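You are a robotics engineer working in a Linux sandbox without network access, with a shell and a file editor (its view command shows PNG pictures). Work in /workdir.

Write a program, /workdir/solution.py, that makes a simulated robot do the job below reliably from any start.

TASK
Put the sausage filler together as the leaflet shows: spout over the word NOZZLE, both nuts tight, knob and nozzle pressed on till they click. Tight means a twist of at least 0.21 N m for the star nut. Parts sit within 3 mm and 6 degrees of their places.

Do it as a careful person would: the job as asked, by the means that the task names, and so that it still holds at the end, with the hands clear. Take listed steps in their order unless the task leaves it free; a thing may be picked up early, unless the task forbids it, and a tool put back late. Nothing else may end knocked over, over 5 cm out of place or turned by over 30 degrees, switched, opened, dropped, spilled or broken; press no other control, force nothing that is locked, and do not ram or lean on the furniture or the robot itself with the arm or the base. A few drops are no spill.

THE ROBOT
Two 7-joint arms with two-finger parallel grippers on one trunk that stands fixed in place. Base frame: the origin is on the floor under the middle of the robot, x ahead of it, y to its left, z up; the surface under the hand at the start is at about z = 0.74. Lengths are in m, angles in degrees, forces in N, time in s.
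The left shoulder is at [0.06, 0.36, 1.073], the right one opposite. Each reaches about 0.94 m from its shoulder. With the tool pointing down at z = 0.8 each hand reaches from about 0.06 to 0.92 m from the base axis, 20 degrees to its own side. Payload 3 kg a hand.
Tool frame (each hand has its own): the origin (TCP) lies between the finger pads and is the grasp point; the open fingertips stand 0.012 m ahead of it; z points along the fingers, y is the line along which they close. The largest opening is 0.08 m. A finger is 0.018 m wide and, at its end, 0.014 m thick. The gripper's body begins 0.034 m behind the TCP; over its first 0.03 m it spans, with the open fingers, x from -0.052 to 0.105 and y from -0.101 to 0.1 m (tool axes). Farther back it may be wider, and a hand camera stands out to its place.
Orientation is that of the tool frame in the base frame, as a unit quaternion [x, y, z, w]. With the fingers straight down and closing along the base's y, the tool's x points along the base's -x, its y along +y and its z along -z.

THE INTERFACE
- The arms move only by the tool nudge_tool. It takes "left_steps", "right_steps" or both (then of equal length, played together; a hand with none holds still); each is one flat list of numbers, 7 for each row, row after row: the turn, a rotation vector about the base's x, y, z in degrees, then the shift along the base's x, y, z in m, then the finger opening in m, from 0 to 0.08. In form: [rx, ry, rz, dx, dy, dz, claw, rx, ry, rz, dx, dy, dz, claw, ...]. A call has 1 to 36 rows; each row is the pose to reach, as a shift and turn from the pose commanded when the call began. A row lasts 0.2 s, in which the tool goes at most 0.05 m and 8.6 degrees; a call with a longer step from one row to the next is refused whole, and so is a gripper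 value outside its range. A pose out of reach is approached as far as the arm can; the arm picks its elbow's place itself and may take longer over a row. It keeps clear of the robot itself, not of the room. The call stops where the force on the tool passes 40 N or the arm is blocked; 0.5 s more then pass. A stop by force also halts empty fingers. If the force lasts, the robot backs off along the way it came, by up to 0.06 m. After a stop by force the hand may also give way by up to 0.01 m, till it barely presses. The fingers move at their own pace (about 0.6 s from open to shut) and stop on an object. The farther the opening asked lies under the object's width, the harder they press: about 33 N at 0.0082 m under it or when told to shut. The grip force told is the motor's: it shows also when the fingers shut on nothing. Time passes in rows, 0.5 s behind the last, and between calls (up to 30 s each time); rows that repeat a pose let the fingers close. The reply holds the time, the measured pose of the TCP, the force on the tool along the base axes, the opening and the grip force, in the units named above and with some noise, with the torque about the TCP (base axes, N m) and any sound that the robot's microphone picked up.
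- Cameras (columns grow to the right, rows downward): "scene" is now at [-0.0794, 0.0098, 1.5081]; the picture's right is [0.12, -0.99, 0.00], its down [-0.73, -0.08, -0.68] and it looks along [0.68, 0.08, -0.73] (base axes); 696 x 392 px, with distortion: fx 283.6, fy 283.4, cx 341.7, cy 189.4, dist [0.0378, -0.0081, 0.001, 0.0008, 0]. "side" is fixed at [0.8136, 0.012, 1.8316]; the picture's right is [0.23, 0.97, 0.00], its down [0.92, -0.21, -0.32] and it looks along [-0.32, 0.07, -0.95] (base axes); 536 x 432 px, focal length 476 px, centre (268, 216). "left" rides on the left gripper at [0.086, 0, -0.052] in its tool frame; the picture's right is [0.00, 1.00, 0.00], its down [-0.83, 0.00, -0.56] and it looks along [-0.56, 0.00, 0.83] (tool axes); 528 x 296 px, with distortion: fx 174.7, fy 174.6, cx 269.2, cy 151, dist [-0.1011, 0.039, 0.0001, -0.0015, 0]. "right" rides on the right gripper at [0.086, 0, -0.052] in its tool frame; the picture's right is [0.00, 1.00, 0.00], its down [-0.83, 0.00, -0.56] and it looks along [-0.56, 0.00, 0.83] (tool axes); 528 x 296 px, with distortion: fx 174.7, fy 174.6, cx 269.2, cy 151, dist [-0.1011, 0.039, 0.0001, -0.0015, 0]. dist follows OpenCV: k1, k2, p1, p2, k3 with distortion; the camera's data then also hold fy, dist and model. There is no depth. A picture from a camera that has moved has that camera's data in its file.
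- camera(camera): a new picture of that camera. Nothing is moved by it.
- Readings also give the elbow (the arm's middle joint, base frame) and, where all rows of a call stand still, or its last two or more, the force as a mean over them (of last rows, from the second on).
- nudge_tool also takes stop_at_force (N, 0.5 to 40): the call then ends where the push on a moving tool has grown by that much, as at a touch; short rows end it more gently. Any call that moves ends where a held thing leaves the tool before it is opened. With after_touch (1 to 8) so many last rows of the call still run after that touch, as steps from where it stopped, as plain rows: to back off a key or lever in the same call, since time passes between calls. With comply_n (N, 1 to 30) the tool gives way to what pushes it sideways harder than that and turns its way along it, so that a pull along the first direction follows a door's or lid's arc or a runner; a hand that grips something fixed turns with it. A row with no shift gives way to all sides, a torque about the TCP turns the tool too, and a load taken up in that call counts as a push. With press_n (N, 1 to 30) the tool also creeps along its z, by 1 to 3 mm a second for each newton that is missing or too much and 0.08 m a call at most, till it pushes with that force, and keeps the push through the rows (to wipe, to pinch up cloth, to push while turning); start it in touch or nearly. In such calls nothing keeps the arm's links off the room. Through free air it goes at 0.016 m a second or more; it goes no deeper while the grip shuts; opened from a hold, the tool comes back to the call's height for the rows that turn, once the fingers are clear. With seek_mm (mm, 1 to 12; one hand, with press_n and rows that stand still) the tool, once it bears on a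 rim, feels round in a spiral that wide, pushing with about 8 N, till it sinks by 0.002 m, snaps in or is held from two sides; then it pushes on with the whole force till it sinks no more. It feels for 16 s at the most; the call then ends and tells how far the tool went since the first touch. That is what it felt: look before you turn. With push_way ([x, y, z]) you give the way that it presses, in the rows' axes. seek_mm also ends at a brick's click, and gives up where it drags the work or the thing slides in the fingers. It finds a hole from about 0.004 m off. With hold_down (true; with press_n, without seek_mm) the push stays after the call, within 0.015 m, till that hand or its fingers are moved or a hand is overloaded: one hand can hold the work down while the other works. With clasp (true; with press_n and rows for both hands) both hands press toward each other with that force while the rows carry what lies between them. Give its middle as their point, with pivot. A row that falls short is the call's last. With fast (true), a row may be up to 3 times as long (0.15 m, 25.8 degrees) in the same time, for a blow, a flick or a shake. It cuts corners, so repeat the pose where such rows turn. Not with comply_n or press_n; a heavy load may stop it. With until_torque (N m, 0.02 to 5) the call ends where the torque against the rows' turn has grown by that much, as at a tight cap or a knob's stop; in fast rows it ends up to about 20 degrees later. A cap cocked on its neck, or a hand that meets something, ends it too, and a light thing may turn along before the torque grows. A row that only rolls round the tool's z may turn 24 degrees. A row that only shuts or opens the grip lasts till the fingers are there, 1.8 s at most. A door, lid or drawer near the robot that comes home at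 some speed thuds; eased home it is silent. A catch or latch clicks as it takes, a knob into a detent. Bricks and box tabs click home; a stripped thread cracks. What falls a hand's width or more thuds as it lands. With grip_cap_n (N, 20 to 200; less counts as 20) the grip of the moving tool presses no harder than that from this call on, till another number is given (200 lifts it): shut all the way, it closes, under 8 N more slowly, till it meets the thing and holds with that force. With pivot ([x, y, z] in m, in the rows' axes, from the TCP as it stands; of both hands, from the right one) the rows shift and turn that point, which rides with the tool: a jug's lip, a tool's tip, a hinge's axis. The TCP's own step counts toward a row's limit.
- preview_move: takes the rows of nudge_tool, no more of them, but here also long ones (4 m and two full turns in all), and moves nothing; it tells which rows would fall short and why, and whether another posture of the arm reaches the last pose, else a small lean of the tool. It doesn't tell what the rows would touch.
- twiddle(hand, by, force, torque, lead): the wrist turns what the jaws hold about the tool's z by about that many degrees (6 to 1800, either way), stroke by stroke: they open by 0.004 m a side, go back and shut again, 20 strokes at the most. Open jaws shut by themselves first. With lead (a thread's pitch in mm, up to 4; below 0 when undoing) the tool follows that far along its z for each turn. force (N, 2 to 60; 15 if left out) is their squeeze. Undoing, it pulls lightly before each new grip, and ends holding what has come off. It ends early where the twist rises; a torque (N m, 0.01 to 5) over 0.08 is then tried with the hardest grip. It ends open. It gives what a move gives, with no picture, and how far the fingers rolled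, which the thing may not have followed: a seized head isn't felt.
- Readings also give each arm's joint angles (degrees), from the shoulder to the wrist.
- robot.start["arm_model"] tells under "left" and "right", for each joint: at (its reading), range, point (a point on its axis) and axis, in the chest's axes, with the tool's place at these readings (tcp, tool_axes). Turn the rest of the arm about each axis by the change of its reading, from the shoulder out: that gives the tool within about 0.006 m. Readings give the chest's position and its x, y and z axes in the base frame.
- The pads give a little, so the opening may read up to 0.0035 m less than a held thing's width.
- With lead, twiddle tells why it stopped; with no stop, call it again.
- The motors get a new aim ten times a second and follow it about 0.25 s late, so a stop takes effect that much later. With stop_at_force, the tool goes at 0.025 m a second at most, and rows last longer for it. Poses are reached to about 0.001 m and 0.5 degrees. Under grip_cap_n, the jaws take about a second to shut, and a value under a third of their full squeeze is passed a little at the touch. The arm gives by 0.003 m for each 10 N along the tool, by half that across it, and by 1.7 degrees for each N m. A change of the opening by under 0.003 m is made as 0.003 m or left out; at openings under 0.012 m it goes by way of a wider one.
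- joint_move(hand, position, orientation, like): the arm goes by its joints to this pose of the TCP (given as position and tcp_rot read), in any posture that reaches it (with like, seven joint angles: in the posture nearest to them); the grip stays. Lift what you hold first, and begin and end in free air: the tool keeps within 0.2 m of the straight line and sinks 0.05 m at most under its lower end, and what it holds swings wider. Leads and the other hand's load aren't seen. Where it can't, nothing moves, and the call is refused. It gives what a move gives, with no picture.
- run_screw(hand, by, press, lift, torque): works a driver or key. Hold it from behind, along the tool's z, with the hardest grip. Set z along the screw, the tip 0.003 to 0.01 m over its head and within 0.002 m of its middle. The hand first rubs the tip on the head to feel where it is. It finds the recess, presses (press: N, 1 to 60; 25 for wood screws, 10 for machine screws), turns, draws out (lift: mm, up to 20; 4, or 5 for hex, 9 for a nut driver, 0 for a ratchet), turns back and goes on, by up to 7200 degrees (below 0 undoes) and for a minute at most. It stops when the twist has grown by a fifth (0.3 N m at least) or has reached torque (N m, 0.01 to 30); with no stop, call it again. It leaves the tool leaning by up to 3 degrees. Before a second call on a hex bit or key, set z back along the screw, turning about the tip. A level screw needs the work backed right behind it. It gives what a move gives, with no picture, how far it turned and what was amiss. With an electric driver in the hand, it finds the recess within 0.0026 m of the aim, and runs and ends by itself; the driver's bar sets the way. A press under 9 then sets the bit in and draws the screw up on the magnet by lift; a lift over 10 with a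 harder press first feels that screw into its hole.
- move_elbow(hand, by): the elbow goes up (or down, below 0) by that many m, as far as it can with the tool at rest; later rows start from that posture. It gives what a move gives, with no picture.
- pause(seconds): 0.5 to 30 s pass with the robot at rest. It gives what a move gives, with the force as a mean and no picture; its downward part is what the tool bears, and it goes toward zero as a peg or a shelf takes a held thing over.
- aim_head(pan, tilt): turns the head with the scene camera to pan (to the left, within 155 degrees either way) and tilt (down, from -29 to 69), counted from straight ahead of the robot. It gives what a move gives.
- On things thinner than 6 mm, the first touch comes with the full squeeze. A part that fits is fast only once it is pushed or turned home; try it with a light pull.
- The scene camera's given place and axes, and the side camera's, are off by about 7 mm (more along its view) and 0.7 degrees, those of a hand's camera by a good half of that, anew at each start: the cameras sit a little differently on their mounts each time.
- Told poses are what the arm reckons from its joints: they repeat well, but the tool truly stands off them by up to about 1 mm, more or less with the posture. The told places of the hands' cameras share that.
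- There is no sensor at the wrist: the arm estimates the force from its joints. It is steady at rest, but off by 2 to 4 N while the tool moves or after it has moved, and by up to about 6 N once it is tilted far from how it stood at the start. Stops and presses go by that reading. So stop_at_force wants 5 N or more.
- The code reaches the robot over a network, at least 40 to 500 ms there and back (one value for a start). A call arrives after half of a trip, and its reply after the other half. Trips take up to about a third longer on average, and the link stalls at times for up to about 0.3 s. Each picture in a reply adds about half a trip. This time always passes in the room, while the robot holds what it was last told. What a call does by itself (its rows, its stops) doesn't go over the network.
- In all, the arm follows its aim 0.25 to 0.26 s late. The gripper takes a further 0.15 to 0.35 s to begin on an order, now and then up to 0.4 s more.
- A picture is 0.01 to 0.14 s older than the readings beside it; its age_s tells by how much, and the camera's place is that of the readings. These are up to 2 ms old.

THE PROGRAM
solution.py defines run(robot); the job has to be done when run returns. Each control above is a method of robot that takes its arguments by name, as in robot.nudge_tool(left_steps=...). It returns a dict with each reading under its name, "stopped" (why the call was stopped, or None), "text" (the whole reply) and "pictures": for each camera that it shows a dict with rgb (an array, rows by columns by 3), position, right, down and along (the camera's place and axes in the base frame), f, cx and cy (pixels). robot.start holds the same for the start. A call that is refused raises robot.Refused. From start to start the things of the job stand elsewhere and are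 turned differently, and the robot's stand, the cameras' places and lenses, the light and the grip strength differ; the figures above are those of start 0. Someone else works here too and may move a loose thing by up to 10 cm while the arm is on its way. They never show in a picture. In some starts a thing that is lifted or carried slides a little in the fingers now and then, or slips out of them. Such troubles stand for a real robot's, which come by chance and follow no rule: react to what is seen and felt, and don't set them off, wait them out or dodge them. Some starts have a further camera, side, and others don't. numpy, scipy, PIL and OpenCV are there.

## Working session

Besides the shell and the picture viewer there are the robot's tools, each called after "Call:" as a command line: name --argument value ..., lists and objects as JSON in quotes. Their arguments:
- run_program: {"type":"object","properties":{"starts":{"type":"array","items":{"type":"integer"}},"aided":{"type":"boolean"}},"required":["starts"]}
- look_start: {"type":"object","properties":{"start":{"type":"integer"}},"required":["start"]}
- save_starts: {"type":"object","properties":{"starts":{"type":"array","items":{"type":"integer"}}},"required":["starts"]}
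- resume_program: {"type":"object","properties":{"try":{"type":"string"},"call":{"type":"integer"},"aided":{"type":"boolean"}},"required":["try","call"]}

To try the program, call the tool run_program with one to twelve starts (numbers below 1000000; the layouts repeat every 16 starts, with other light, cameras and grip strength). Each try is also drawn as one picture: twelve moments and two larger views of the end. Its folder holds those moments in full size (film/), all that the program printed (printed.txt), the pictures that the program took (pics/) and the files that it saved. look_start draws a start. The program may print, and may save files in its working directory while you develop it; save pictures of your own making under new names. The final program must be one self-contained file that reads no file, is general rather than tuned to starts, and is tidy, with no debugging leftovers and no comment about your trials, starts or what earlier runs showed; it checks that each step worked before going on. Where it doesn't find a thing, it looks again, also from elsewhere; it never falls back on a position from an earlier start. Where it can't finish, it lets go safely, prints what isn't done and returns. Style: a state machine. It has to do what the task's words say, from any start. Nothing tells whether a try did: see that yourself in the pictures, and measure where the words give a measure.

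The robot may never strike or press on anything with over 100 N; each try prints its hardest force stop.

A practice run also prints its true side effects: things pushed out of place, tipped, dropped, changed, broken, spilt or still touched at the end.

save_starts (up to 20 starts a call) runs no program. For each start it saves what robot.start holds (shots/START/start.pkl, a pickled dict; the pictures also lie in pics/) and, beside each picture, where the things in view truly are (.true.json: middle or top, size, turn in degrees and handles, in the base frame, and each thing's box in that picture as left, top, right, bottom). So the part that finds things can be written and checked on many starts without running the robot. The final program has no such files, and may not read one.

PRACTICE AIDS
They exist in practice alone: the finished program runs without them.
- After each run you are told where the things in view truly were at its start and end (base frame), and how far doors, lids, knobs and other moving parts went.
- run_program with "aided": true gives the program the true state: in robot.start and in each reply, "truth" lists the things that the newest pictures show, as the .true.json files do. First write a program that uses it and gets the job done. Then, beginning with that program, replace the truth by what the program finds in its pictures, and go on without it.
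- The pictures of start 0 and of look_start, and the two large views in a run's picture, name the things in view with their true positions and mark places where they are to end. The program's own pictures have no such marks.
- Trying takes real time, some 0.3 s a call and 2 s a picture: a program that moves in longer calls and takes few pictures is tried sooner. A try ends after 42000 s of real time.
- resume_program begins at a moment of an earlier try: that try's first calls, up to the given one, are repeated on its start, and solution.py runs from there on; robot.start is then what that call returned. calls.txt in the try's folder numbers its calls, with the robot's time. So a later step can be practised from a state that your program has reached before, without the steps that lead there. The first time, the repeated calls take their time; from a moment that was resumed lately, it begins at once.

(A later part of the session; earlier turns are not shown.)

```bash
cd /workdir && cat src/45_plan.py
```

```text
# ---------------------------------------------------------------- steps and grips

# A part's seat on its base. Along its way in, counted back from the seat: where it is clear of everything,
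# where it enters and where the hand lets go; and the push (N) that seats it.
Step = namedtuple("Step", "name kind base seat clear mouth short push")
STEPS = [
    Step("outlet head", "head", "stand", at_mm(0, 0, 16), 12 * MM, 4 * MM, 0, 8),
    Step("sealing ring", "ring", "head", at_mm(0, 0, 33.5), 14 * MM, 14 * MM, 12.5 * MM, 0),
    Step("barrel", "barrel", "head", at_mm(0, 0, 38.5), 9 * MM, 9 * MM, 0, 14),
    Step("plunger", "plunger", "barrel", at_mm(0, 0, 0), 105 * MM, 105 * MM, 0, 28),
    Step("cross bar", "bar", "stand", at_mm(0, 0, 159.5), 62 * MM, 29 * MM, 0, 0),
    Step("guide bush", "bush", "plunger", at_mm(0, 0, 107), 60 * MM, 60 * MM, 0, 22),
    Step("right star nut", "nut", "stand", at_mm(0, -ROD_Y, 171.5), 17 * MM, 17 * MM, 7.3 * MM, 0),
    Step("left star nut", "nut", "stand", at_mm(0, ROD_Y, 171.5), 17 * MM, 17 * MM, 7.3 * MM, 0),
    Step("knob", "knob", "plunger", at_mm(0, 0, 154.3), 13 * MM, 13 * MM, 0, 28),
    Step("nozzle", "nozzle", "head", at_mm(-40, 0, 18.5, turn(EY, -90)), 16 * MM, 16 * MM, 0, 28),
]

# In mm: the height on the part's axis that the pads take, how far the TCP stays behind it,
# how far it lies aside along the closing line, and the part's width there.
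Grip = namedtuple("Grip", "height back aside width")
GRIPS = {"head": Grip(43, 5, 32.5, 5), "ring": Grip(5, 9.5, 26.5, 7), "barrel": Grip(95, 3, 0, 60),
         "plunger": Grip(158, 2, 0, 10), "bar": Grip(8, 7, 0, 36), "bush": Grip(18, 9, 0, 28), "nut": Grip(15, 8, 0, 31),
         "knob": Grip(20.5, 2, 0, 43), "nozzle": Grip(19.5, 4, 0, 26)}
RIGHTING_GRIPS = {"head": [Grip(40, 0, 0, 69)], "plunger": [Grip(42, 0, 0, 10)], "bush": [Grip(15, 0, 0, 28)],
                  "nozzle": [GRIPS["nozzle"], Grip(44, 0, 0, 19), Grip(58, 0, 0, 16)]}
# In mm: the height on the part at which the fingertips can press it home, and their opening for that.
BEARINGS = {"head": (47, 52), "ring": (5, 25), "barrel": (105, 44), "plunger": (167, 0), "bar": (12, 0), "bush": (20, 14),
            "nut": (22, 0), "knob": (30, 0), "nozzle": (85, 0)}
BAR_OFF_CENTRE = 35.0
PLAY = 19 * MM
HOVER = BESIDE = 0.06
# How high a part is carried where nothing is in its way.
LOW = 0.025
AMPLE = 4 * MM
RUN_UP, LONGEST_SHOVE = 7 * MM, 0.05
# Where a fingertip can bear on the lying nozzle's cone: the height and the radius there.
CONE = 30 * MM, 11 * MM
# Nearer to the robot than this, a hand has little room to lean.
CRAMPED_X = 0.42
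NEVER = math.inf

Grasp = namedtuple("Grasp", "pose width cost")
Plan = namedtuple("Plan", "cost arm grasp direct room")
Shove = namedtuple("Shove", "cost arm tool opening shift")


def grasp_of(grip, spin, lean=0.0, along=0.0):
    """A grasp, with the tool's pose in the part's frame."""
    tool = spun(np.eye(4), spin) @ at_mm(along, grip.aside, grip.height, attitude(0, lean)) @ at_mm(0, 0, -grip.back)
    return Grasp(tool, grip.width * MM, 0.0)


def all_round(kind, grip, step=15):
    """The grip, on either side for a wall, with the spins from which the part can be taken."""
    spins = (90, -90) if kind == "bar" else range(-90, 270, 36 if kind == "nut" else step)
    return itertools.product(dict.fromkeys([grip, grip._replace(aside=-grip.aside)]), spins)


def fitting_grasps(part):
    """The grasps with which the part can go straight into its seat."""
    grip = GRIPS[part.kind]
    if part.kind == "nozzle":
        return [grasp_of(grip, heading(part.pose[2, :3]), lean) for lean in (62, 65, 68)] if part.tilt > 60 else []
    if part.tilt > 25:
        return []
    if part.kind == "bar":
        return [grasp_of(grip, spin, lean, BAR_OFF_CENTRE)._replace(cost=lean / 5) for spin in (90, -90) for lean in (0, 10)]
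    return [grasp_of(*way, lean) for lean in ((0, 15, -15) if part.kind == "plunger" else (0,)) for way in all_round(part.kind, grip)]


def plumb_grasps(part):
    """Grasps with the hand about upright for a part that leans on something; the pads will turn it square."""
    grasps, grip = [], GRIPS[part.kind]
    for way, lean in itertools.product(all_round(part.kind, grip, 5), (0, 5, -5)):
        grasp = grasp_of(*way)
        pads = apply(grasp.pose, EZ * grip.back * MM)
        tool = turned(grasp.pose, swing(-EZ, -part.pose[2, :3]), pads)
        grasps.append(Grasp(turned(tool, turn(tool[:3, 1], lean), pads), grasp.width, 1 + abs(tool[2, 1]) * 10))
    return grasps


def relay_grasps(part):
    """The grasps with which the part can be stood up or laid down elsewhere."""
    grasps, up = plumb_grasps(part) if 3 < part.tilt < 50 else [], part.pose[2, :3]
    if part.tilt < 25:
        grip = GRIPS[part.kind]._replace(height=78, width=14) if part.kind == "nozzle" else GRIPS[part.kind]
        variants = [(0, -25), (0, 0), (0, 25)] if part.kind == "bar" else [(0, 0)] if grip.aside else [(0, 0), (20, 0), (-20, 0)]
        if part.kind in ("nut", "knob"):
            grasps += [grasp_of(*way)._replace(cost=3) for way in all_round(part.kind, grip._replace(back=grip.back + 3.5))]
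        return grasps + [grasp_of(*way, *variant) for way in all_round(part.kind, grip) for variant in variants]
    for grip, back, spin, lean in itertools.product(RIGHTING_GRIPS.get(part.kind, [GRIPS[part.kind]]), (-2, 2, 5, 8), (0, 180),
                                                    (-15, 0, 15, 25, 31, 38, 45, 52)):
        grasp = grasp_of(grip._replace(back=back), heading(up) + spin, (lean - part.tilt) if spin else (part.tilt - lean))
        for skew in (0, -20, 20, -35, 35, -45, 45) if part.kind == "nozzle" and lean < 20 else (0,):
            grasps.append(Grasp(turned(grasp.pose, turn(up, skew), EZ * grip.height * MM),
                                grasp.width + abs(skew) * 0.4 * MM, back / 6 + abs(skew) / 10 + (grip.width < 20)))
    return grasps


def held_by(grasp):
    """The part's pose in the tool's frame once the pads have turned it square to them."""
    held = inverse(grasp.pose)
    return turned(held, swing(held[:3, 2], held[:3, 2] * (1, 0, 1)), np.zeros(3))


def aligned(kind, seat, held, rotation):
    """The tool's pose that has the held part at its seat, as near to the rotation as the part's symmetry allows."""
    m = seat[:3, :3].T @ rotation @ held[:3, :3]
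    spin = math.degrees(math.atan2(m[1, 0] - m[0, 1], m[0, 0] + m[1, 1]))
    if kind in ("head", "bar"):
        spin -= wrap(spin, PERIOD[kind])
    return spun(seat, spin) @ inverse(held)


def load_box(part, held):
    return held @ pose(part.shape.middle), (part.shape.high - part.shape.low) / 2


def ridge(heights):
    """The heights of a string drawn taut over these."""
    corners = []
    for k, height in enumerate(heights):
        while len(corners) > 1 and heights[corners[-1]] < np.interp(corners[-1], (corners[-2], k), (heights[corners[-2]], height)):
            corners.pop()
        corners.append(k)
    return np.interp(range(len(heights)), corners, [heights[k] for k in corners])


def terraces(heights):
    """The heights of a way over these that rises as late and sinks as early as it can."""
    return np.minimum(np.maximum.accumulate(heights), np.maximum.accumulate(heights[::-1])[::-1])


class Planner:
    """Chooses arms, grips and ways for handling one part, clear of everything else in the scene."""

    def __init__(self, scene, arms, part=None, busy=()):
        self.scene, self.arms, self.part = scene, arms, part
        rests = [thing for thing in scene.fixtures if part and thing.kind == f"{part.kind} rests" and not part.held
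                 and part.tilt < 3 and flat(thing.middle - part.middle) < 0.01]
        self.cloud = np.vstack([scene.cloud(part, *rests), *(wires(arm.boxes(arm.pose, arm.opening)) for arm in busy)])
        self.known = {}

    def room(self, boxes):
        """How far the boxes stay from the things, and from the board and the table."""
        edges = wires(boxes)
        near = np.all((self.cloud > edges.min(0) - 0.05) & (self.cloud < edges.max(0) + 0.05), 1)
        return min(gap(self.cloud[near], boxes), gap(edges, self.scene.walls)), gap(edges, self.scene.floors)

    def strain(self, arm, tool, opening, lift=HOVER):
        """The cost of coming down to this pose: low with room and reach to spare, NEVER without."""
        key = (arm.side, opening, lift, (np.round(tool, 4) + 0.0).tobytes())
            self.known[key] = NEVER
            slack = min(arm.slack(tool), arm.slack(raised(tool, lift)),
                        arm.slack(raised(tool, self.scene.rods_cleared + 0.02 - tool[2, 3])) + 5 * MM)
            if slack > 0:
                room, floor = self.room(arm.boxes(tool, opening))
                if min(room, floor) > 0.5 * MM:
                    room = min(room, self.room(arm.boxes(raised(tool, 0.03), opening))[0])
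                if min(room, floor) > 0.5 * MM:
                    self.known[key] = (20 * MM / min(room + 2 * MM, 20 * MM) + 3 * MM / min(floor + MM, 4 * MM)
                                       + max(0.04 - slack, 0) / 0.015 + arm.awkwardness(tool))

    def pick_cost(self, arm, grasp):
        if gap(self.part.shape.cloud, placed(grasp.pose, HAND_BOXES)) < 2 * MM:
            return NEVER
        tool = self.part.pose @ grasp.pose
        failures = sum(1 if turn_between(tool, tried) < 20 else 0.3 for hand, tried in self.part.failed if hand is arm)
        return (grasp.cost + angle(tool[:3, 2], -EZ) / 15 + 3 * failures
                + self.strain(arm, tool, min(grasp.width + PLAY, OPEN)))

    def seating(self, arm, step, held):
        """The cost and the tool's pose for bringing the part, held like this, into its seat."""
        if step.kind == "nut" and angle(held[:3, 2], -EZ) > 5:
            return NEVER, None
        seat = self.scene.seat(step)
        seat = shifted(seat, seat[:3, 2] * step.short)
        yaws = [0] if step.kind == "nozzle" else range(0, 360, 15)
        tools = [aligned(step.kind, seat, held, self.scene.stand.pose[:3, :3] @ attitude(yaw)) for yaw in yaws]
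        opening = GRIPS[step.kind].width * MM + PLAY * 0.6
        lift = 0.06 if step.kind == "nozzle" else max(step.clear - step.short + 0.02, self.scene.rods_cleared - seat[2, 3])
        return min(((self.strain(arm, tool, opening, lift), tool) for tool in tools), key=lambda found: found[0])

    def spots(self):
        """Places on the board with free room round them, the best first. The nozzle may have to change hands there."""
        points = apply(self.scene.board, lattice((0.12, 0.02), (0.36, 0.02), (0, 1)))
        room = cKDTree(self.scene.cloud(self.part)[:, :2]).query(points[:, :2])[0]
        needed, per_metre = (min, 0.03) if self.part.kind == "nozzle" else (max, 0.08)
        reach = [needed(arm.slack(pose(point + EZ * 0.1, DOWN)) for arm in self.arms) for point in points]
        worth = (np.minimum(room, 0.08) + np.minimum(self.scene.within_board(points), 0.06) + np.clip(reach, -0.02, 0.03)
                 - per_metre * np.linalg.norm(points - self.part.middle, axis=1) - 0.3 * np.maximum(CRAMPED_X - points[:, 0], 0))
        chosen = []
        for k in np.argsort(-worth):
            if room[k] > self.part.shape.high[0] + 0.015 and all(flat(points[k] - other) > 0.08 for other in chosen):
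                chosen.append(points[k])
        return chosen[:4]

    def put_down(self, arm, held, width, spots):
        """The cost and the tool's pose for setting the held part on the board: upright, or else lying toward the robot."""
        part, best = self.part, (NEVER, None)
        axis, lying = DOWN @ held[:3, 2], float(np.clip(part.tilt, 60, 95))
        for tilt, extra in [(95, 0)] if part.kind == "nozzle" else [(0, 0), (lying, 12)]:
            wanted = turn(EZ, heading(axis)) @ turn(EY, tilt) @ EZ
            full = angle(axis, wanted)
            for lean, (rank, spot), yaw in itertools.product(
                    sorted({min(full, most) for most in (62, 52, 45, 38, 31, 25)}, reverse=True), enumerate(spots), range(0, 360, 30)):
                if full - lean > (0.1 if part.shape.high[2] > 0.1 else 16):
                    continue
                rotation = turn(EZ, yaw) @ (turn(np.cross(axis, wanted), lean) @ DOWN if lean > 0.1 else DOWN)
                cost = extra + (full - lean) / 4 + lean / 20 + rank / 2 + (angle(rotation @ held[:3, 2], -EX) / 15 if tilt else 0)
                if cost + 1.7 < best[0]:
                    points = apply(pose(rotation=rotation) @ held, part.shape.cloud)
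                    tool = pose(spot - np.r_[(points.min(0) + points.max(0))[:2] / 2, points[:, 2].min()], rotation)
                    if self.room([load_box(part, tool @ held)])[0] > 8 * MM:
                        cost += self.strain(arm, tool, min(width + PLAY, OPEN))
                        best = min(best, (cost, tool), key=lambda found: found[0])
        return best

    def untipped(self, arm, tool, held):
        """A pose that has the held part low over its new place, still lying as it was taken up; None if there is none."""
        yaw = wrap(heading(tool[:3, 1]) - heading(arm.pose[:3, 1]))
        for share in (1, 0.5, 0) if self.part.tilt - angle((tool @ held)[:3, 2], EZ) > 30 else ():
            before = pose(tool[:3, 3], turn(EZ, yaw * share) @ arm.pose[:3, :3])
            before = raised(before, self.scene.board_top + LOW - apply(before @ held, self.part.shape.cloud)[:, 2].min())
            if min(*self.room(arm.boxes(before, arm.opening) + [load_box(self.part, before @ held)]), arm.slack(before)) > 0.01:
                return before
        return None

    def plan(self, step, direct):
        """The cheapest way to take the part up, either to fit it or to set it down better; None where there is none."""
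        best = None
        spots = [] if direct else self.spots()
        grasps = fitting_grasps(self.part) if direct else relay_grasps(self.part)
        picks = [(self.pick_cost(arm, grasp), arm, grasp) for arm in self.arms for grasp in grasps]
        for cost, arm, grasp in sorted(picks, key=lambda pick: pick[0]):
            if cost + 2 >= (best.cost if best else NEVER):
                break
            held = held_by(grasp)
            cost += (self.seating(arm, step, held) if direct else self.put_down(arm, held, grasp.width, spots))[0]
            if cost < (best.cost if best else NEVER):
                room = self.room(arm.boxes(self.part.pose @ grasp.pose, min(grasp.width + PLAY, OPEN)))[0]
                best = Plan(cost, arm, grasp, direct, room)
        return best

    def pushers(self):
        """Ways to push the lying nozzle along: with the shut fingers behind an end, or with one open finger on its cone."""
        part, ways = self.part, []
        floor, axis = apply(part.pose, part.shape.cloud)[:, 2].min(), heading(part.pose[:3, 2])
        for side, skew, lean in itertools.product((90, -90), range(-20, 21, 10), range(-30, 31, 5)):
            cost, rotation, along = abs(skew) / 12 + abs(lean) / 10, attitude(axis + side + skew, lean), level(axis + skew)
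            for end, sign in ((0, 1), (part.shape.high[2], -1)):
                tips = np.r_[apply(part.pose, EZ * end)[:2], floor + (3.5 + abs(lean) / 7) * MM] - sign * along * (0.015 + RUN_UP)
                ways.append((cost, pose(tips, rotation) @ pose(-EZ * FINGERTIP), 0.0, sign * level(axis)))
            for opening, roll in itertools.product((0.045, OPEN), (0, 10)):
                centre = apply(part.pose, EZ * CONE[0])
                tool = pose(centre - along * opening / 2, rotation) @ pose(-EZ * (FINGERTIP + CONE[1]))
                ways.append((cost + 3 + roll / 10, turned(tool, turn(np.cross(along, EZ), roll), centre), opening, -level(axis)))
        return [Shove(cost + self.strain(arm, tool, opening), arm, tool, opening, way)
                for arm in self.arms for cost, tool, opening, way in ways]

    def shove(self):
        """The cheapest push that takes the nozzle from a tight place toward one where it can be gripped, or None."""
        part, best = self.part, Shove(NEVER, None, None, None, None)
        body, things = apply(part.pose, part.shape.cloud), cKDTree(self.cloud)
        grasps = [grasp_of(GRIPS[part.kind], heading(part.pose[2, :3]) + spin, sign * (part.tilt - lean))
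                  for spin, sign in ((0, 1), (180, -1)) for lean in (0, 38)]

        def free(shift):
            points = body + shift
            return min(gap(points, self.scene.walls), things.query(points)[0].min(), gap(points + EZ * 6 * MM, self.scene.floors))

        least = min(free(np.zeros(3)), 3 * MM) - 2 * MM
        for push, aside in itertools.product(sorted(self.pushers(), key=lambda push: push.cost)[:100], range(-30, 31, 5)):
            way = turn(EZ, aside) @ push.shift
            for length in np.arange(0.02, 0.3, 0.02):
                cost = push.cost + abs(aside) / 6 + length / 0.04
                if (cost >= best.cost or free(way * length) < least
                        or self.strain(push.arm, shifted(push.tool, way * length), push.opening) == NEVER):
                    break
                if any(self.strain(arm, shifted(part.pose, way * (length - 0.015)) @ grasp.pose, grasp.width + PLAY) < 6
                       for arm in self.arms for grasp in grasps):
                    best = push._replace(cost=cost, shift=way * (min(length, LONGEST_SHOVE) + RUN_UP))
        return best if best.arm else None

    def bearing(self, step):
        """The arm, its pose and its opening for pressing the part home with the fingertips."""
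        height, opening = BEARINGS[step.kind]
        place = self.part.pose
        if step.kind == "nozzle":
            tools = [pose(apply(place, EZ * (height + 9) * MM), attitude(heading(place[:3, 2]) + yaw)) for yaw in (0, 180)]
        else:
            aside = BAR_OFF_CENTRE * (step.kind == "bar")
            tools = [place @ at_mm(0, side * aside, height + FINGERTIP / MM, attitude(yaw))
                     for side in (1, -1) if side * aside * place[2, 1] > -1 for yaw in range(0, 360, 15)]
        cost, arm, tool = min(((self.strain(arm, tool, opening * MM), arm, tool) for arm in self.arms for tool in tools),
                              key=lambda found: found[0])
        return (arm, tool, opening * MM) if cost < NEVER else None

    def viewpoints(self, points, others, count):
        """An arm and up to so many poses from which it sees the points past the others, from different sides."""
        found, chosen, centre = [], [], points.mean(0)
        lowest = self.scene.unknown_top() + FINGERTIP + 0.015
        for arm, distance, tilt, yaw in itertools.product(self.arms, (0.2, 0.26, 0.33), (5, 30), range(0, 360, 30)):
            tool = looking_at(centre, attitude(yaw, tilt), distance)
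            if arm.slack(tool) > 0.015 and tool[2, 3] > lowest:
                share = in_sight(points, apply(tool, CAMERA[:3, 3]), others).mean()
                found += [(distance * 20 + arm.awkwardness(tool) - 5 * share, arm, tool)] * bool(share > 0.1)
        for _, arm, tool in sorted(found, key=lambda view: view[0]):
            ray = apply(tool, CAMERA[:3, 3]) - centre
            if len(chosen) < count and all(hand is arm and angle(ray, other) > 25 for hand, _, other in chosen):
                if min(self.room(arm.boxes(tool, OPEN))) > 0.03 and self.route(arm, tool):
                    chosen.append((arm, tool, ray))
        return [(arm, tool) for arm, tool, _ in chosen]

    def lookout(self, arm, over, held):
        """The lowest lane by which the loaded hand can come across to over the seat: its start, and where to stop and look."""
        def free(tool):
            boxes = arm.boxes(tool, arm.opening) + placed(tool, [load_box(self.part, held)])
            return arm.slack(tool) > 5 * MM and self.room(boxes)[0] > 8 * MM

        highest = max(self.scene.rods_cleared - (over @ held)[2, 3], 0)
        ways = [sign * unit(axis * (1, 1, 0)) for axis in (over[:3, 1], self.scene.stand.pose[:3, 0]) for sign in (1, -1)]
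        ways = sorted((way for way in ways if abs(way @ over[:3, 1]) > 0.6), key=lambda way: way @ (over[:3, 3] - arm.position))
        for rise in [*np.arange(0, highest, 0.015), highest]:
            above = raised(over, rise)
            for length, way in itertools.product((2, 1) if rise < highest else (1,), ways):
                start = shifted(above, way * length * BESIDE)
                if all(map(free, [start, *arm.line(start, above, 0.016)])):
                    return start, shifted(above, way * BESIDE)
        return above, above

    def route(self, arm, goal, load=()):
        """Waypoints to the goal: up, across as low as there is room, and down. None where there is no such way."""
        start = arm.pose
        stops = [start] + arm.line(start, goal, 0.03, 12)
        low, least = min(start[2, 3], goal[2, 3]), min(arm.slack(start), 0) - 6 * MM
        if flat(goal[:3, 3] - start[:3, 3]) > 0.06:
            sag = max([FINGERTIP, *(start[2, 3] - wires(placed(start, load))[:, 2] if load else [])])
            low = (self.scene.unknown_top() if load else self.scene.loose_top()) + sag + 0.015

        def height_for(stop):
            best = (6 * MM, None)
            for height in np.arange(low, 1.25, 0.015):
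                tool = raised(stop, height - stop[2, 3])
                if arm.slack(tool) > least:
                    room = min(self.room(arm.boxes(tool, max(arm.claw, arm.opening)) + placed(tool, load)))
                    best = max(best, (room, height), key=lambda found: found[0])
                    if room > 0.02:
                        break
            return best[1]

        needs = [height_for(stop) for stop in stops]
        if None in needs:
            return None
        needs = [max(needs[max(k - 1, 0):k + 2]) for k in range(len(needs))]
        needs[0], needs[-1] = max(needs[0], start[2, 3]), max(needs[-1], goal[2, 3])
        heights = terraces(needs) if load else ridge(needs)
        tools = [raised(stop, height - stop[2, 3]) for stop, height in zip(stops, heights)]
        corners = itertools.compress(tools, [True, *(np.abs(np.diff(heights, 2)) > 0.01 * MM), True])
        return [*corners, goal] if min(map(arm.slack, tools)) > least - 6 * MM else None
```

```bash
cd /workdir && cat src/40_arm.py src/15_parts.py
```

```text
# ---------------------------------------------------------------- arms

DOWN = np.diag([-1.0, 1.0, -1.0])
OPEN = 0.08
UPPER_ARM, FOREARM = 0.3266, 0.3928
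# Where the left hand waits, and the middle of its arm's links then; mirrored for the right.
PARKED = np.array([0.62, 0.58, 1.07])
PARKED_LINKS = np.vstack([np.linspace([0.06, 0.36, 1.07], [0.19, 0.4, 1.37], 8), np.linspace([0.19, 0.4, 1.37], [0.6, 0.57, 1.28], 10)])


def attitude(yaw=0.0, tilt=0.0):
    """The tool's axes. At yaw 0 the camera is on the robot's side; a tilt of 34 makes it look straight down."""
    return turn(EZ, yaw) @ turn(EY, tilt) @ DOWN


def looking_at(target, rotation, distance):
    return pose(target - rotation @ apply(CAMERA, EZ * distance), rotation)


class Arm:
    """One arm with its gripper and camera. Its readings come from the rig's latest reply."""

    def __init__(self, rig, side):
        self.rig, self.side = rig, side
        self.sign = 1 if side == "left" else -1
        self.claw = OPEN
        self.mount, self.grey = np.zeros(7), np.zeros(3)
        self.offset = np.zeros(3)
        chest = pose(rig.readings["chest position"], np.array(rig.readings["chest axes"]).T)
        self.shoulder = apply(chest, rig.readings["arm_model"][side]["point"][0])
        # A camera may be told to stand farther along its view than its usual place.
        usual = self.pose @ CAMERA
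        ahead = (rig.readings["pictures"][side]["position"][2] - usual[2, 3]) / usual[2, 2]
        self.ahead = ahead if abs(ahead) > 0.8 * MM else 0.0

    def reading(self, name):
        return self.rig.readings[f"{self.side}_{name}"]

    @property
    def pose(self):
        return pose(self.position, Rotation.from_quat(self.reading("tcp_rot")).as_matrix())

    @property
    def position(self):
        return self.reading("position") + self.offset

    @property
    def opening(self):
        return self.reading("width")

    @property
    def joints(self):
        return self.reading("joint angles")

    @property
    def force(self):
        return np.array(self.reading("contact_force"), float)

    def split(self, tool):
        """A pose's attitude as a lean from the vertical and a yaw, the yaw within the wrist's range."""
        lean = swing(-EZ, tool[:3, 2])
        middle = heading(tool[:3, 3] - self.shoulder) - 45.0 * self.sign
        return rotvec(lean), middle + wrap(heading(lean.T @ tool[:3, 1]) - 90 - middle)

    def wrist(self, tool):
        """With the elbow up: the wrist's frame (the tool's, x toward the forearm) and the forearm's (z toward the elbow)."""
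        knuckle = centre = apply(tool, [0, 0, -0.21])
        for _ in range(3):
            span, way = np.linalg.norm(centre - self.shoulder), unit(centre - self.shoulder)
            along = (UPPER_ARM ** 2 - FOREARM ** 2 + span ** 2) / (2 * span)
            elbow = self.shoulder + way * along + unit(EZ - way * way[2]) * math.sqrt(max(UPPER_ARM ** 2 - along ** 2, 0))
            across = unit(np.cross(tool[:3, 2], elbow - knuckle))
            centre = knuckle + 0.088 * np.cross(across, tool[:3, 2])
        return (pose(tool[:3, 3], frame_of(across, tool[:3, 2])),
                pose(centre, frame_of(-across * self.sign, unit(elbow - centre))))

    def slack(self, tool):
        """How far the pose lies within the arm's reach and clear of the waiting arm, in m; a joint's degree counts as a mm."""
        wrist, forearm = self.wrist(tool)
        reach, elbow = forearm[:3, 3] - self.shoulder, apply(forearm, EZ * FOREARM) - self.shoulder
        span, bearing = np.linalg.norm(reach), heading(reach)
        roll = -heading(wrist[:3, :3].T @ tool[:3, 0])
        yaw = self.split(tool)[1] - heading(tool[:3, 3] - self.shoulder)
        spare = min(160 - abs(wrap(roll + 45 * self.sign)), 160 - abs(yaw + 45 * self.sign),
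                    145 - angle(wrist[:3, 1], level(bearing + 90)))
        apart = np.linalg.norm(PARKED_LINKS * (1, -self.sign, 1) - apply(tool, [0, 0, -0.21]), axis=1).min()
        return min(UPPER_ARM + FOREARM - 0.015 - span, span - 0.2, spare * MM, elbow @ level(bearing) + 0.25, apart - 0.2)

    def within_reach(self, tool):
        """The pose, drawn toward the middle of the arm's range as far as it has to be."""
        inward = unit((self.shoulder + 0.45 * EX - tool[:3, 3]) * (1, 1, 0))
        tools = [shifted(tool, inward * by) for by in np.arange(0, 0.2, 0.01)]
        return next((near for near in tools if self.slack(near) > 0.025), tools[-1])

    def awkwardness(self, tool):
        """A cost for rolling the wrist and the forearm far from their middles and for reaching over to the other arm's side."""
        bearing = heading(tool[:3, 3] - self.shoulder)
        roll, twist = self.split(tool)[1] - bearing + 25 * self.sign, angle(self.wrist(tool)[0][:3, 1], level(bearing + 90))
        return (roll / 110) ** 2 + (twist / 90) ** 2 + max(0.05 - self.sign * tool[1, 3], 0) * 5

    def boxes(self, tool, opening):
        """The fingers, the hand, the wrist and the forearm at this pose."""
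        half = opening / 2 / MM
        fingers = [box(x0, x1, side * (half + y0), side * (half + y1), z0, z1)
                   for x0, x1, y0, y1, z0, z1 in FINGER_BOXES for side in (1, -1)]
        wrist, forearm = self.wrist(tool)
        return placed(tool, fingers + HAND_BOXES) + placed(wrist, WRIST_BOXES) + placed(forearm, FOREARM_BOXES)

    def line(self, start, end, step=0.04, spin=7.5):
        """Poses from start to end, at most one row's way apart. The wrist turns the way that its stops allow."""
        (lean0, yaw0), (lean1, yaw1), now = self.split(start), self.split(end), self.split(self.pose)[1]
        if abs(wrap(yaw0 - now)) < 30:
            rolled = heading(self.position - self.shoulder) + self.sign * self.joints[6]
            yaw0 = rolled + wrap(yaw0 - rolled)
        if abs(wrap(yaw1 - yaw0)) < 30:
            yaw1 = yaw0 + wrap(yaw1 - yaw0)
        sweep = math.hypot(math.degrees(np.linalg.norm(lean1 - lean0)), yaw1 - yaw0) * 1.1
        count = max(1, math.ceil(np.linalg.norm(end[:3, 3] - start[:3, 3]) / step), math.ceil(sweep / spin))
        return [pose(start[:3, 3] + (end[:3, 3] - start[:3, 3]) * s,
                     Rotation.from_rotvec(lean0 + (lean1 - lean0) * s).as_matrix() @ attitude(yaw0 + (yaw1 - yaw0) * s))
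                for s in np.arange(1, count + 1) / count]

    def at(self, target, within):
        return np.linalg.norm(self.position - target[:3, 3]) < within and turn_between(self.pose, target) < 4

    def rows(self, poses):
        here = self.pose
        return {f"{self.side}_steps": [float(v) for t in poses for v in (
            *np.degrees(rotvec(t[:3, :3] @ here[:3, :3].T)), *(t[:3, 3] - here[:3, 3]), self.claw)]}

    def stretch(self, poses):
        """As many of the first poses as one call can take."""
        here = self.pose
        return poses[:([turn_between(here, t) > 150 for t in poses[:36]] + [True]).index(True, 1)]

    def play(self, poses, **options):
        """Runs through the poses, as far as the arm follows them; tells why it stopped, or None."""
        while True:
            first = self.stretch(poses)
            stopped = self.rig.call("nudge_tool", **self.rows(first), **options)["stopped"]
            if stopped or len(first) == len(poses) or not self.at(first[-1], 8 * MM):
                return stopped
            poses = self.line(self.pose, poses[len(first)]) + poses[len(first) + 1:]

    def path(self, targets, step=0.04, spin=7.5):
        """Rows through the targets, with a halt at each so that no corner is cut."""
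        poses = [self.pose]
        for target in targets:
            poses += self.line(poses[-1], target, step, spin) + [target]
        return poses[1:]

    def move(self, *targets, claw=None, step=0.04, spin=7.5, **options):
        self.claw = self.claw if claw is None else float(np.clip(claw, 0, OPEN))
        return self.play(self.path(targets, step, spin), **options)

    def jams(self, targets):
        """Whether a joint would come to its end on setting out through the targets."""
        return "at its end" in self.rig.call("preview_move", **self.rows(self.stretch(self.path(targets))))["text"]

    def grip(self, claw, **options):
        self.claw = float(np.clip(claw, 0, OPEN))
        self.play([self.pose] * 3, **options)

    def push(self, force, way, seconds=3.0, **options):
        """Presses along the way with this force."""
        return self.play([self.pose] * round(seconds / 0.2), press_n=float(force), push_way=[float(v) for v in way], **options)

    def relax(self, way):
        """Takes back the push that a press along the way has left."""
        give = 0.25 * MM * (1 + (way @ self.pose[:3, 2]) ** 2)
        self.move(shifted(self.pose, -way * give * max(-self.force @ way - 1, 0)), step=4 * MM)

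    @property
    def wound(self):
        """Whether the shoulder and the upper arm have turned far against each other."""
        return abs(self.joints[0]) > 75 or abs(self.joints[2]) > 60

    def swing(self, target):
        """Goes by the joints, through free air, into a posture in which they all have room to turn."""
        bearing = heading(target[:3, 3] - self.shoulder)
        like = [-self.sign * bearing - 10, 20, 10, 95, 0, 65, self.sign * (self.split(target)[1] - bearing)]
        return self.rig.call("joint_move", hand=self.side, position=(target[:3, 3] - self.offset).tolist(),
                             orientation=Rotation.from_matrix(target[:3, :3]).as_quat().tolist(),
                             like=[float(degrees) for degrees in like])["stopped"]

    def look(self):
        picture = self.rig.call("camera", camera=self.side)["pictures"][self.side]
        position = picture["position"] - self.ahead * np.array(picture["along"])
        view = View({**picture, "position": position}, self.mount, self.opening, self.grey)
        self.offset = view.tool[:3, 3] - self.reading("position")
        return view


class Rig:
    """The robot's interface, with the latest readings and sounds."""

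    def __init__(self, robot):
        self.robot = robot
        self.readings = dict(robot.start)
        self.clicks = self.slips = 0
        self.left, self.right = Arm(self, "left"), Arm(self, "right")
        self.arms = (self.left, self.right)

    def call(self, tool, **arguments):
        reply = getattr(self.robot, tool)(**arguments)
        self.readings.update(reply)
        self.clicks += any(line.startswith("heard") and ("snap" in line or "click" in line) for line in reply["text"].split("\n"))
        self.slips += "left the tool" in reply["text"]
        return reply


def lobes(count, depth):
    a = np.linspace(-np.pi, np.pi, 60, endpoint=False)
    r = 1 - depth * (1 - np.cos(count * a)) / 2
    return np.c_[r * np.cos(a), r * np.sin(a)]


ROD_Y = 55.0
PLATE_TOP = 14 * MM
BOWL = Lathe([(0, 0), (28, 0), (28, 29), (34.2, 32.4), (34.5, 47), (32.6, 47), (30.5, 42), (30.5, 33.5),
              (22.2, 33.5), (22.2, 31), (7.6, 13), (0, 13)], paint=True)
SPOUT = Lathe([(6, 27), (10, 27), (10, 38), (8.5, 38), (8.5, 55.5), (6, 55.5)], frame=at_mm(0, 0, 18.5, turn(EY, -90)))
SHAPES = {
    "stand": Shape([Lathe(ring(0, 54.8, 3, 14.3), rounded(55, 90, 14), paint=True),
                    Lathe(ring(29.8, 35.2, 14, 19))]
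                   + [Lathe(ring(0, 3.9, 20, 188), frame=at_mm(0, y)) for y in (-ROD_Y, ROD_Y)], 3 * MM),
    "head": Shape([BOWL, SPOUT], 2 * MM),
    "bowl": Shape([BOWL], 4 * MM),
    "spout": Shape([SPOUT]),
    "ring": Shape([Lathe(ring(22.6, 30, 0, 5))], 2 * MM),
    "barrel": Shape([Lathe(ring(26.7, 29.9, 0, 105))], 3 * MM),
    "plunger": Shape([Lathe(ring(0, 26, 0.5, 15), paint=True), Lathe(ring(0, 4.9, 15, 167))], 2 * MM),
    "rod": Shape([Lathe(ring(0, 4.9, 15, 167))], 2 * MM),
    "bar": Shape([Lathe(ring(0, 18, 0, 12), rounded(18, 70, 7))]
                 + [Lathe(ring(0, r, 11.9, 12), frame=at_mm(0, y), solid=False)
                    for y, r in ((-ROD_Y, 5), (0, 10.5), (ROD_Y, 5))], 2 * MM),
    "bush": Shape([Lathe([(5.4, 0), (9.7, 0), (9.9, 10), (14, 10), (14, 20), (5.4, 20)])], 1.2 * MM),
    "nut": Shape([Lathe([(0, 8), (14.5, 8), (16.7, 10), (16.7, 20.3), (15, 22), (0, 22)], lobes(5, 0.18), paint=True),
                  Lathe(ring(4, 8, 0, 8))], 1.2 * MM),
    "knob": Shape([Lathe([(5, 0), (12, 0), (12, 7), (20.3, 14.5), (22, 18.5), (22, 22.5), (20.5, 25.8), (17, 28), (11, 29.5), (0, 30), (0, 15),
                          (5, 15)])]),
    "nozzle": Shape([Lathe([(9.2, 0), (13, 0), (13, 19.4), (8.3, 43), (6.8, 85.2), (5.1, 85.2), (6, 43), (9.2, 20)])]),
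    "holder": Shape([Lathe(ring(13.4, 20.7, 0, 12))]),
    "ring rests": Shape([Lathe(ring(0, 35, 0, 8), rounded(35, 3, 0.5), at_mm(0, y)) for y in (-12, 12)], 2 * MM),
    "bar rests": Shape([Lathe(ring(0, 32, 0, 14), rounded(32, 3, 0.5), at_mm(0, y)) for y in (-42, 42)], 2 * MM),
    "board": Shape([Lathe(ring(0, 160, -12, 0), rounded(160, 430, 14))], 8 * MM),
    "leaflet": Shape([Lathe(ring(0, 100, -210, 210), [(0.965, -0.88), (0, 1.77), (-0.965, -0.88)],
                            at_mm(0, 0, 88, turn(EX, 90)))], 8 * MM),
}

# How each loose part looks: its tone (see tones_of), the tone's spread, and the tilts at which it can rest.
Looks = namedtuple("Looks", "tone spread rests")
LOOKS = {
    "stand": Looks((-0.2, 0.85, -0.03), (0.4, 0.3, 0.15), (0,)),
    "bar": Looks((-0.28, 0.74, 0.0), (0.35, 0.2, 0.12), (0,)),
    "ring": Looks((-0.08, 0.57, -0.57), (0.3, 0.14, 0.17), (0,)),
    "head": Looks((0.0, 0.05, -0.06), (0.4, 0.08, 0.1), (0, 85, 180)),
    "barrel": Looks((-0.6, 0.06, -0.07), (0.4, 0.14, 0.17), (0, 90)),
    "plunger": Looks((0.3, 0.06, -0.11), (0.25, 0.08, 0.11), (0, 98)),
    "nozzle": Looks((0.45, 0.05, -0.09), (0.22, 0.08, 0.09), (95, 105, 0)),
    "holder": Looks((-0.15, 0.02, 0.0), (0.35, 0.07, 0.07), (0,)),
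    "knob": Looks((0.0, 0.28, -0.39), (0.3, 0.1, 0.14), (0, 60, 130, 180)),
    "bush": Looks((-0.23, 0.25, -0.82), (0.5, 0.13, 0.33), (0, 65, 90, 180)),
    "nut": Looks((-0.6, 0.08, -0.04), (0.35, 0.15, 0.16), (0, 60, 90, 180)),
}
LYING = {"barrel": 90.0, "nozzle": 95.5}
PERIOD = {"head": 360.0, "bar": 180.0, "nut": 72.0}
```

```bash
cd /workdir && cat src/35_find.py && sed -n '/^# ----.*scene/,$p' src/30_scene.py
```

```text
# ---------------------------------------------------------------- finding things

SURE = 0.32


def likeness(kind, tones):
    looks = LOOKS[kind]
    return 1 / (1 + np.sum(((tones - looks.tone) / looks.spread) ** 2, -1) / 3) ** 2


def colour_match(kind, place, views, others, unseen):
    """From 0 to 1: how well the part's visible faces have its colour; `unseen` where none is visible."""
    shape, matches = SHAPES[kind], []
    points, normals = apply(place, shape.painted[:, :3]), shape.painted[:, 3:] @ place[:3, :3].T
    for view in views:
        facing = points[np.sum(normals * unit(view.eye - points), 1) > 0.3]
        facing = facing[::len(facing) // 80 + 1]
        facing = facing[view.sees(facing, [*others, (shape, place)])]
        if len(facing) > 5:
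            matches.append(likeness(kind, view.tones(facing)).mean())
    return float(np.mean(matches)) if matches else unseen


def merit(kind, place, views, others, unseen=0.0):
    """How well the part at this place explains the views, by its edges and its colour."""
    return agreement(SHAPES[kind], place, views, others) * math.sqrt(colour_match(kind, place, views, others, unseen))


def nearest(views, point, count):
    showing = [view for view in views if view.sees(point[None])[0] and view.shows(view.project(point[None]), 12)[0]]
    return sorted(showing, key=lambda view: np.linalg.norm(view.eye - point))[:count]


class Mosaic:
    """Views laid together on level planes: what lies at a plane's height shows sharp in it."""
    CELL, LAYER = 2.5 * MM, 6 * MM

    def __init__(self, views, low, high):
        self.views, self.low, self.planes = views, np.array(low[:2]), {}
        self.grid = np.dstack(np.meshgrid(*(np.arange(low[k], high[k], self.CELL) for k in (0, 1)), indexing="ij"))

    def plane(self, height):
        """The median tones at this height, and the mean edges as (cos, sin) of twice their normal's heading."""
        key = round(height / self.LAYER)
        if key not in self.planes:
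            stack = np.full((len(self.views), *self.grid.shape[:2], 3), np.nan, np.float32)
            edges, count = np.zeros(self.grid.shape, np.float32), np.zeros(self.grid.shape[:2], np.float32)
            for layer, view in zip(stack, self.views):
                window = tuple(slice(*np.maximum((view.eye[k] + np.array([-0.42, 0.42]) - self.low[k]) / self.CELL, 0)
                                     .astype(int)) for k in (0, 1))
                if self.grid[window].size == 0:
                    continue
                points = np.insert(self.grid[window], 2, key * self.LAYER, 2)
                seen = (sample(view.clear, view.project(points)) > 0.99) & (unit(view.eye - points)[..., 2] > 0.6)
                seen = cv2.erode(np.uint8(seen), np.ones((3, 3))) > 0
                tones = view.tones(points)
                gx, gy = (cv2.Sobel(tones, cv2.CV_32F, dx, 1 - dx) * np.float32([1, 2, 2]) / 8 for dx in (0, 1))
                field = np.dstack([np.sum(gx * gx - gy * gy, 2), np.sum(2 * gx * gy, 2)])
                strength = np.linalg.norm(field, axis=2, keepdims=True) ** 0.5 + 1e-6
                edges[window] += field / strength / (strength + EDGE) * seen[..., None]
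                count[window] += seen
                layer[window][seen] = tones[seen]
            stack.sort(0)
            middle = [np.take_along_axis(stack, (k // 2)[None, ..., None].astype(int), 0)[0] for k in (count - 1, count)]
            edges = cv2.GaussianBlur(edges / (count[..., None] + 0.5), (0, 0), 0.8)
            self.planes[key] = np.nan_to_num(np.mean(middle, 0), nan=9.0), edges
        return self.planes[key]

    def cells(self, points):
        """The points as OpenCV's (column, row)."""
        return np.round((points[:, :2] - self.low) / self.CELL).astype(np.int32)[:, ::-1]

    def covered(self, others):
        taken = np.zeros(self.grid.shape[:2], np.uint8)
        for shape, place in others:
            cv2.fillConvexPoly(taken, cv2.convexHull(self.cells(apply(place, shape.cloud))), 1)
        return taken > 0

    def response(self, kind, place):
        """For each cell, how well the part's outline and colour from above match with its origin moved there."""
        shape = SHAPES[kind]
        points, tangents, _ = shape.contour(apply(inverse(place), apply(place, shape.middle) + EZ), 160)
        points, tangents = apply(place, points), tangents @ place[:3, :3].T
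        height = np.percentile(points[:, 2], 60)
        keep = (np.abs(points[:, 2] - height) < 12 * MM) & (np.abs(tangents[:, 2]) < 0.8)
        half = int(np.abs(apply(place, shape.cloud)[:, :2]).max() / self.CELL) + 2
        outline, face = np.zeros((2 * half + 1, 2 * half + 1, 2), np.float32), np.zeros((2 * half + 1,) * 2, np.float32)
        twice = 2 * np.arctan2(tangents[keep, 1], tangents[keep, 0])
        np.add.at(outline, tuple(np.round(points[keep, :2] / self.CELL).astype(int).T + half),
                  -np.c_[np.cos(twice), np.sin(twice)] / keep.sum())
        skin = np.round(apply(place, shape.painted[:, :3])[:, 1::-1] / self.CELL).astype(np.int32) + half
        cv2.fillConvexPoly(face, cv2.convexHull(skin), 1)
        tones, edges = self.plane(height)
        along = sum(cv2.filter2D(edges[..., k], -1, outline[..., k], borderType=cv2.BORDER_CONSTANT) for k in (0, 1))
        return along * np.sqrt(np.maximum(cv2.filter2D(np.float32(likeness(kind, tones)), -1, face / face.sum()), 0))


def candidates(kind, mosaic, scene, others, tilt, count):
    """The likeliest places of a part that rests at this tilt."""
    on_board = scene.within_board(np.insert(mosaic.grid, 2, 0, 2))
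    floors = [(scene.board_top, on_board > -12 * MM), (scene.table_top, on_board < 8 * MM)]
    if f"{kind} rests" in SHAPES:
        floors.append((scene.board_top + SHAPES[f"{kind} rests"].high[2], on_board > 0))
    period = PERIOD.get(kind, 1.0) % 360 + 1e-3 if tilt in (0, 180) else 360.0
    step = float(np.clip(0.45 / SHAPES[kind].radius, 7.5, 30))
    free = ~mosaic.covered(others)
    best, which, places = np.zeros(free.shape, np.float32), np.zeros(free.shape, int), []
    for height, possible in floors:
        for yaw in np.linspace(0, period, max(round(period / step), 1), endpoint=False):
            places.append(resting(kind, tilt, yaw, (0, 0, height)))
            score = mosaic.response(kind, places[-1]) * (possible & free)
            which[score > best] = len(places) - 1
            best = np.maximum(best, score)
    peaks = np.argwhere((best >= cv2.dilate(best, np.ones((9, 9)))) & (best > 0.03))
    peaks = sorted(map(tuple, peaks), key=lambda cell: -best[cell])[:count]
    return [shifted(places[which[cell]], np.r_[mosaic.grid[cell], 0]) for cell in peaks]


def spout_turn(place, views, others):
    """By how much the head has to be turned about its axis for its spout to lie on the spout's gleam."""
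    skin = SHAPES["spout"].skin[SHAPES["spout"].skin[:, 0] < -40 * MM]

    def gleam(degrees):
        head = spun(place, degrees)
        points, normals = apply(head, skin[:, :3]), skin[:, 3:] @ head[:3, :3].T
        total, count = 0.0, 15 * len(views)
        for view in views:
            ray = unit(points - view.eye)
            shown = points[(np.sum(normals * ray, 1) < -0.1) & view.sees(points, others)
                           & in_sight(points + ray * 0.09, view.eye, [(SHAPES["bowl"], head)])]
            strength = view.edge(*view.normals(shown, head[:3, 0]))
            total, count = total + np.sum(strength / (strength + EDGE)), count + len(shown)
        return total / count

    return max(range(-180, 180, 4), key=gleam)


def settle(kind, guess, views, others):
    """The part's place near the guess and its merit. It is taken as upright unless a tilt fits clearly better."""
    shape = SHAPES[kind]
    views = nearest(views, apply(guess, shape.middle), 5)
    if kind == "head":
        guess = fit(shape, guess, views, leeway(4 * MM, 4), others, (4, 3, 2), 120)
        guess = spun(guess, spout_turn(guess, views, others))
    loose = fit(shape, guess, views, leeway(4 * MM, 12), others, most=120)
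    score = merit(kind, loose, views, others)
    if angle(loose[:3, 2], EZ) < 12:
        upright = turned(loose, swing(loose[:3, 2], EZ), apply(loose, shape.middle))
        upright = fit(shape, upright, views, leeway(3 * MM, [0.05, 0.05, 8]), others, (2, 1.5, 1.2), 120)
        upright_score = merit(kind, upright, views, others)
        if upright_score > 0.93 * score:
            return upright, upright_score
    return loose, score


def toppled(kind, near, views, scene, others):
    """The likeliest places of a small part that lies toppled at about this point."""
    within = scene.within_board(near)
    floors = [scene.board_top] * bool(within > -12 * MM) + [scene.table_top] * bool(within < 12 * MM)
    guesses = [resting(kind, tilt, yaw, (*near[:2], floor)) for floor in floors for tilt in LOOKS[kind].rests[1:]
               for yaw in range(0, 72 if tilt == 180 else 360, 20)]
    return search(SHAPES[kind], guesses, nearest(views, near, 4), lattice((10 * MM, 2 * MM), (10 * MM, 2 * MM), (0, 1)),
                  others, 60)[:5]


def relief(scene, part, corner, cells, cell):
    """A height map of what a falling part may come to rest on, from this corner."""
    heights = np.full((cells, cells), scene.table_top, np.float32)
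    for thing in scene.fixtures[1:] + scene.fitted + scene.loose:
        if thing is not part and thing.pose is not None:
            skin = thing.shape.skin[:, :3]
            points = apply(thing.pose, skin[skin[:, 2] < 0.02] if thing.kind in ("stand", "plunger") else skin)
            index = np.round((points[:, :2] - corner) / cell).astype(int)
            inside = np.all((index >= 0) & (index < cells), 1)
            np.maximum.at(heights, tuple(index[inside].T), points[inside, 2])
    return cv2.morphologyEx(heights, cv2.MORPH_CLOSE, np.ones((3, 3)))


def perched(part, near, views, scene):
    """The likeliest places of a part that has fallen onto other things about this point."""
    kind, shape, cell, reach = part.kind, part.shape, 2 * MM, 36
    margin = int(shape.radius / cell) + 2
    heights = relief(scene, part, near[:2] - (reach + margin) * cell, 2 * (reach + margin) + 1, cell)
    tilts = {max(rest + lean, 0) for rest in LOOKS[kind].rests for lean in (-20, 0, 10, 20, 30) if rest + lean <= 180}
    spins = range(0, 180, 15) if kind == "bar" else range(0, 360, 45) if kind == "head" else [0]
    ranked = []
    for tilt, spin in itertools.product(tilts, spins):
        for yaw in np.linspace(0, 360, math.ceil(math.sin(math.radians(tilt)) * shape.radius / 0.0015 + 0.1), endpoint=False):
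            place = spun(resting(kind, tilt, yaw, (*near[:2], 0)), spin)
            place = shifted(place, (near - apply(place, shape.middle)) * (1, 1, 0))
            body = apply(place, shape.cloud[::len(shape.cloud) // 150 + 1])
            corners = np.round((body[:, :2] - near[:2]) / cell).astype(int) + margin
            drop = np.max([heights[i:i + 2 * reach + 1, k:k + 2 * reach + 1] - z for (i, k), z in zip(corners, body[:, 2])], 0)
            shifts = np.c_[lattice((reach * cell, cell), (reach * cell, cell)), drop.ravel()]
            shifts = shifts[shifts[:, 2] > scene.board_top + 3 * MM]
            if len(shifts):
                ranked.append(best_shift(kind, place, shifts, views))
    return [place for _, place in sorted(ranked, key=lambda found: -found[0])[:8]]


def best_shift(kind, place, shifts, views):
    """The score and the place of the shift at which the part's colour and outline show best."""
    shape = SHAPES[kind]
    skin = apply(place, shape.painted[::len(shape.painted) // 12 + 1, :3])
    colour = np.mean([likeness(kind, view.tones(skin + shifts[:, None])).mean(1) for view in views], 0)
    likely = np.argsort(-colour)[:500]
    middle = np.median(shifts[likely], 0)
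    outlines = [(view, outline_in(view, shape, shifted(place, middle), (), 50)) for view in views]
    votes = sum(edge_votes(view, points, normal, shifts[likely] - middle) for view, (points, _, normal, _) in outlines if len(points))
    score = votes * np.sqrt(colour[likely]) / (sum(len(outline[0]) for _, outline in outlines) + 5)
    return score.max(), shifted(place, shifts[likely[score.argmax()]])


def find(kind, mosaic, scene, others):
    """The best place of one such part in the mosaic and its merit."""
    first, *rests = LOOKS[kind].rests

    def settled(guesses):
        return sorted((settle(kind, guess, mosaic.views, others) for guess in guesses), key=lambda found: -found[1])

    found = settled(candidates(kind, mosaic, scene, others, first, 4))
    if rests and not (found and found[0][1] > SURE):
        if SHAPES[kind].radius < 0.04:
            for place, _ in found[:3]:
                found += settled(toppled(kind, apply(place, SHAPES[kind].middle), mosaic.views, scene, others))
        else:
            for tilt in rests:
                found += settled(candidates(kind, mosaic, scene, others, tilt, 3))
    return max(found, key=lambda found: found[1], default=(None, 0.0))
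```

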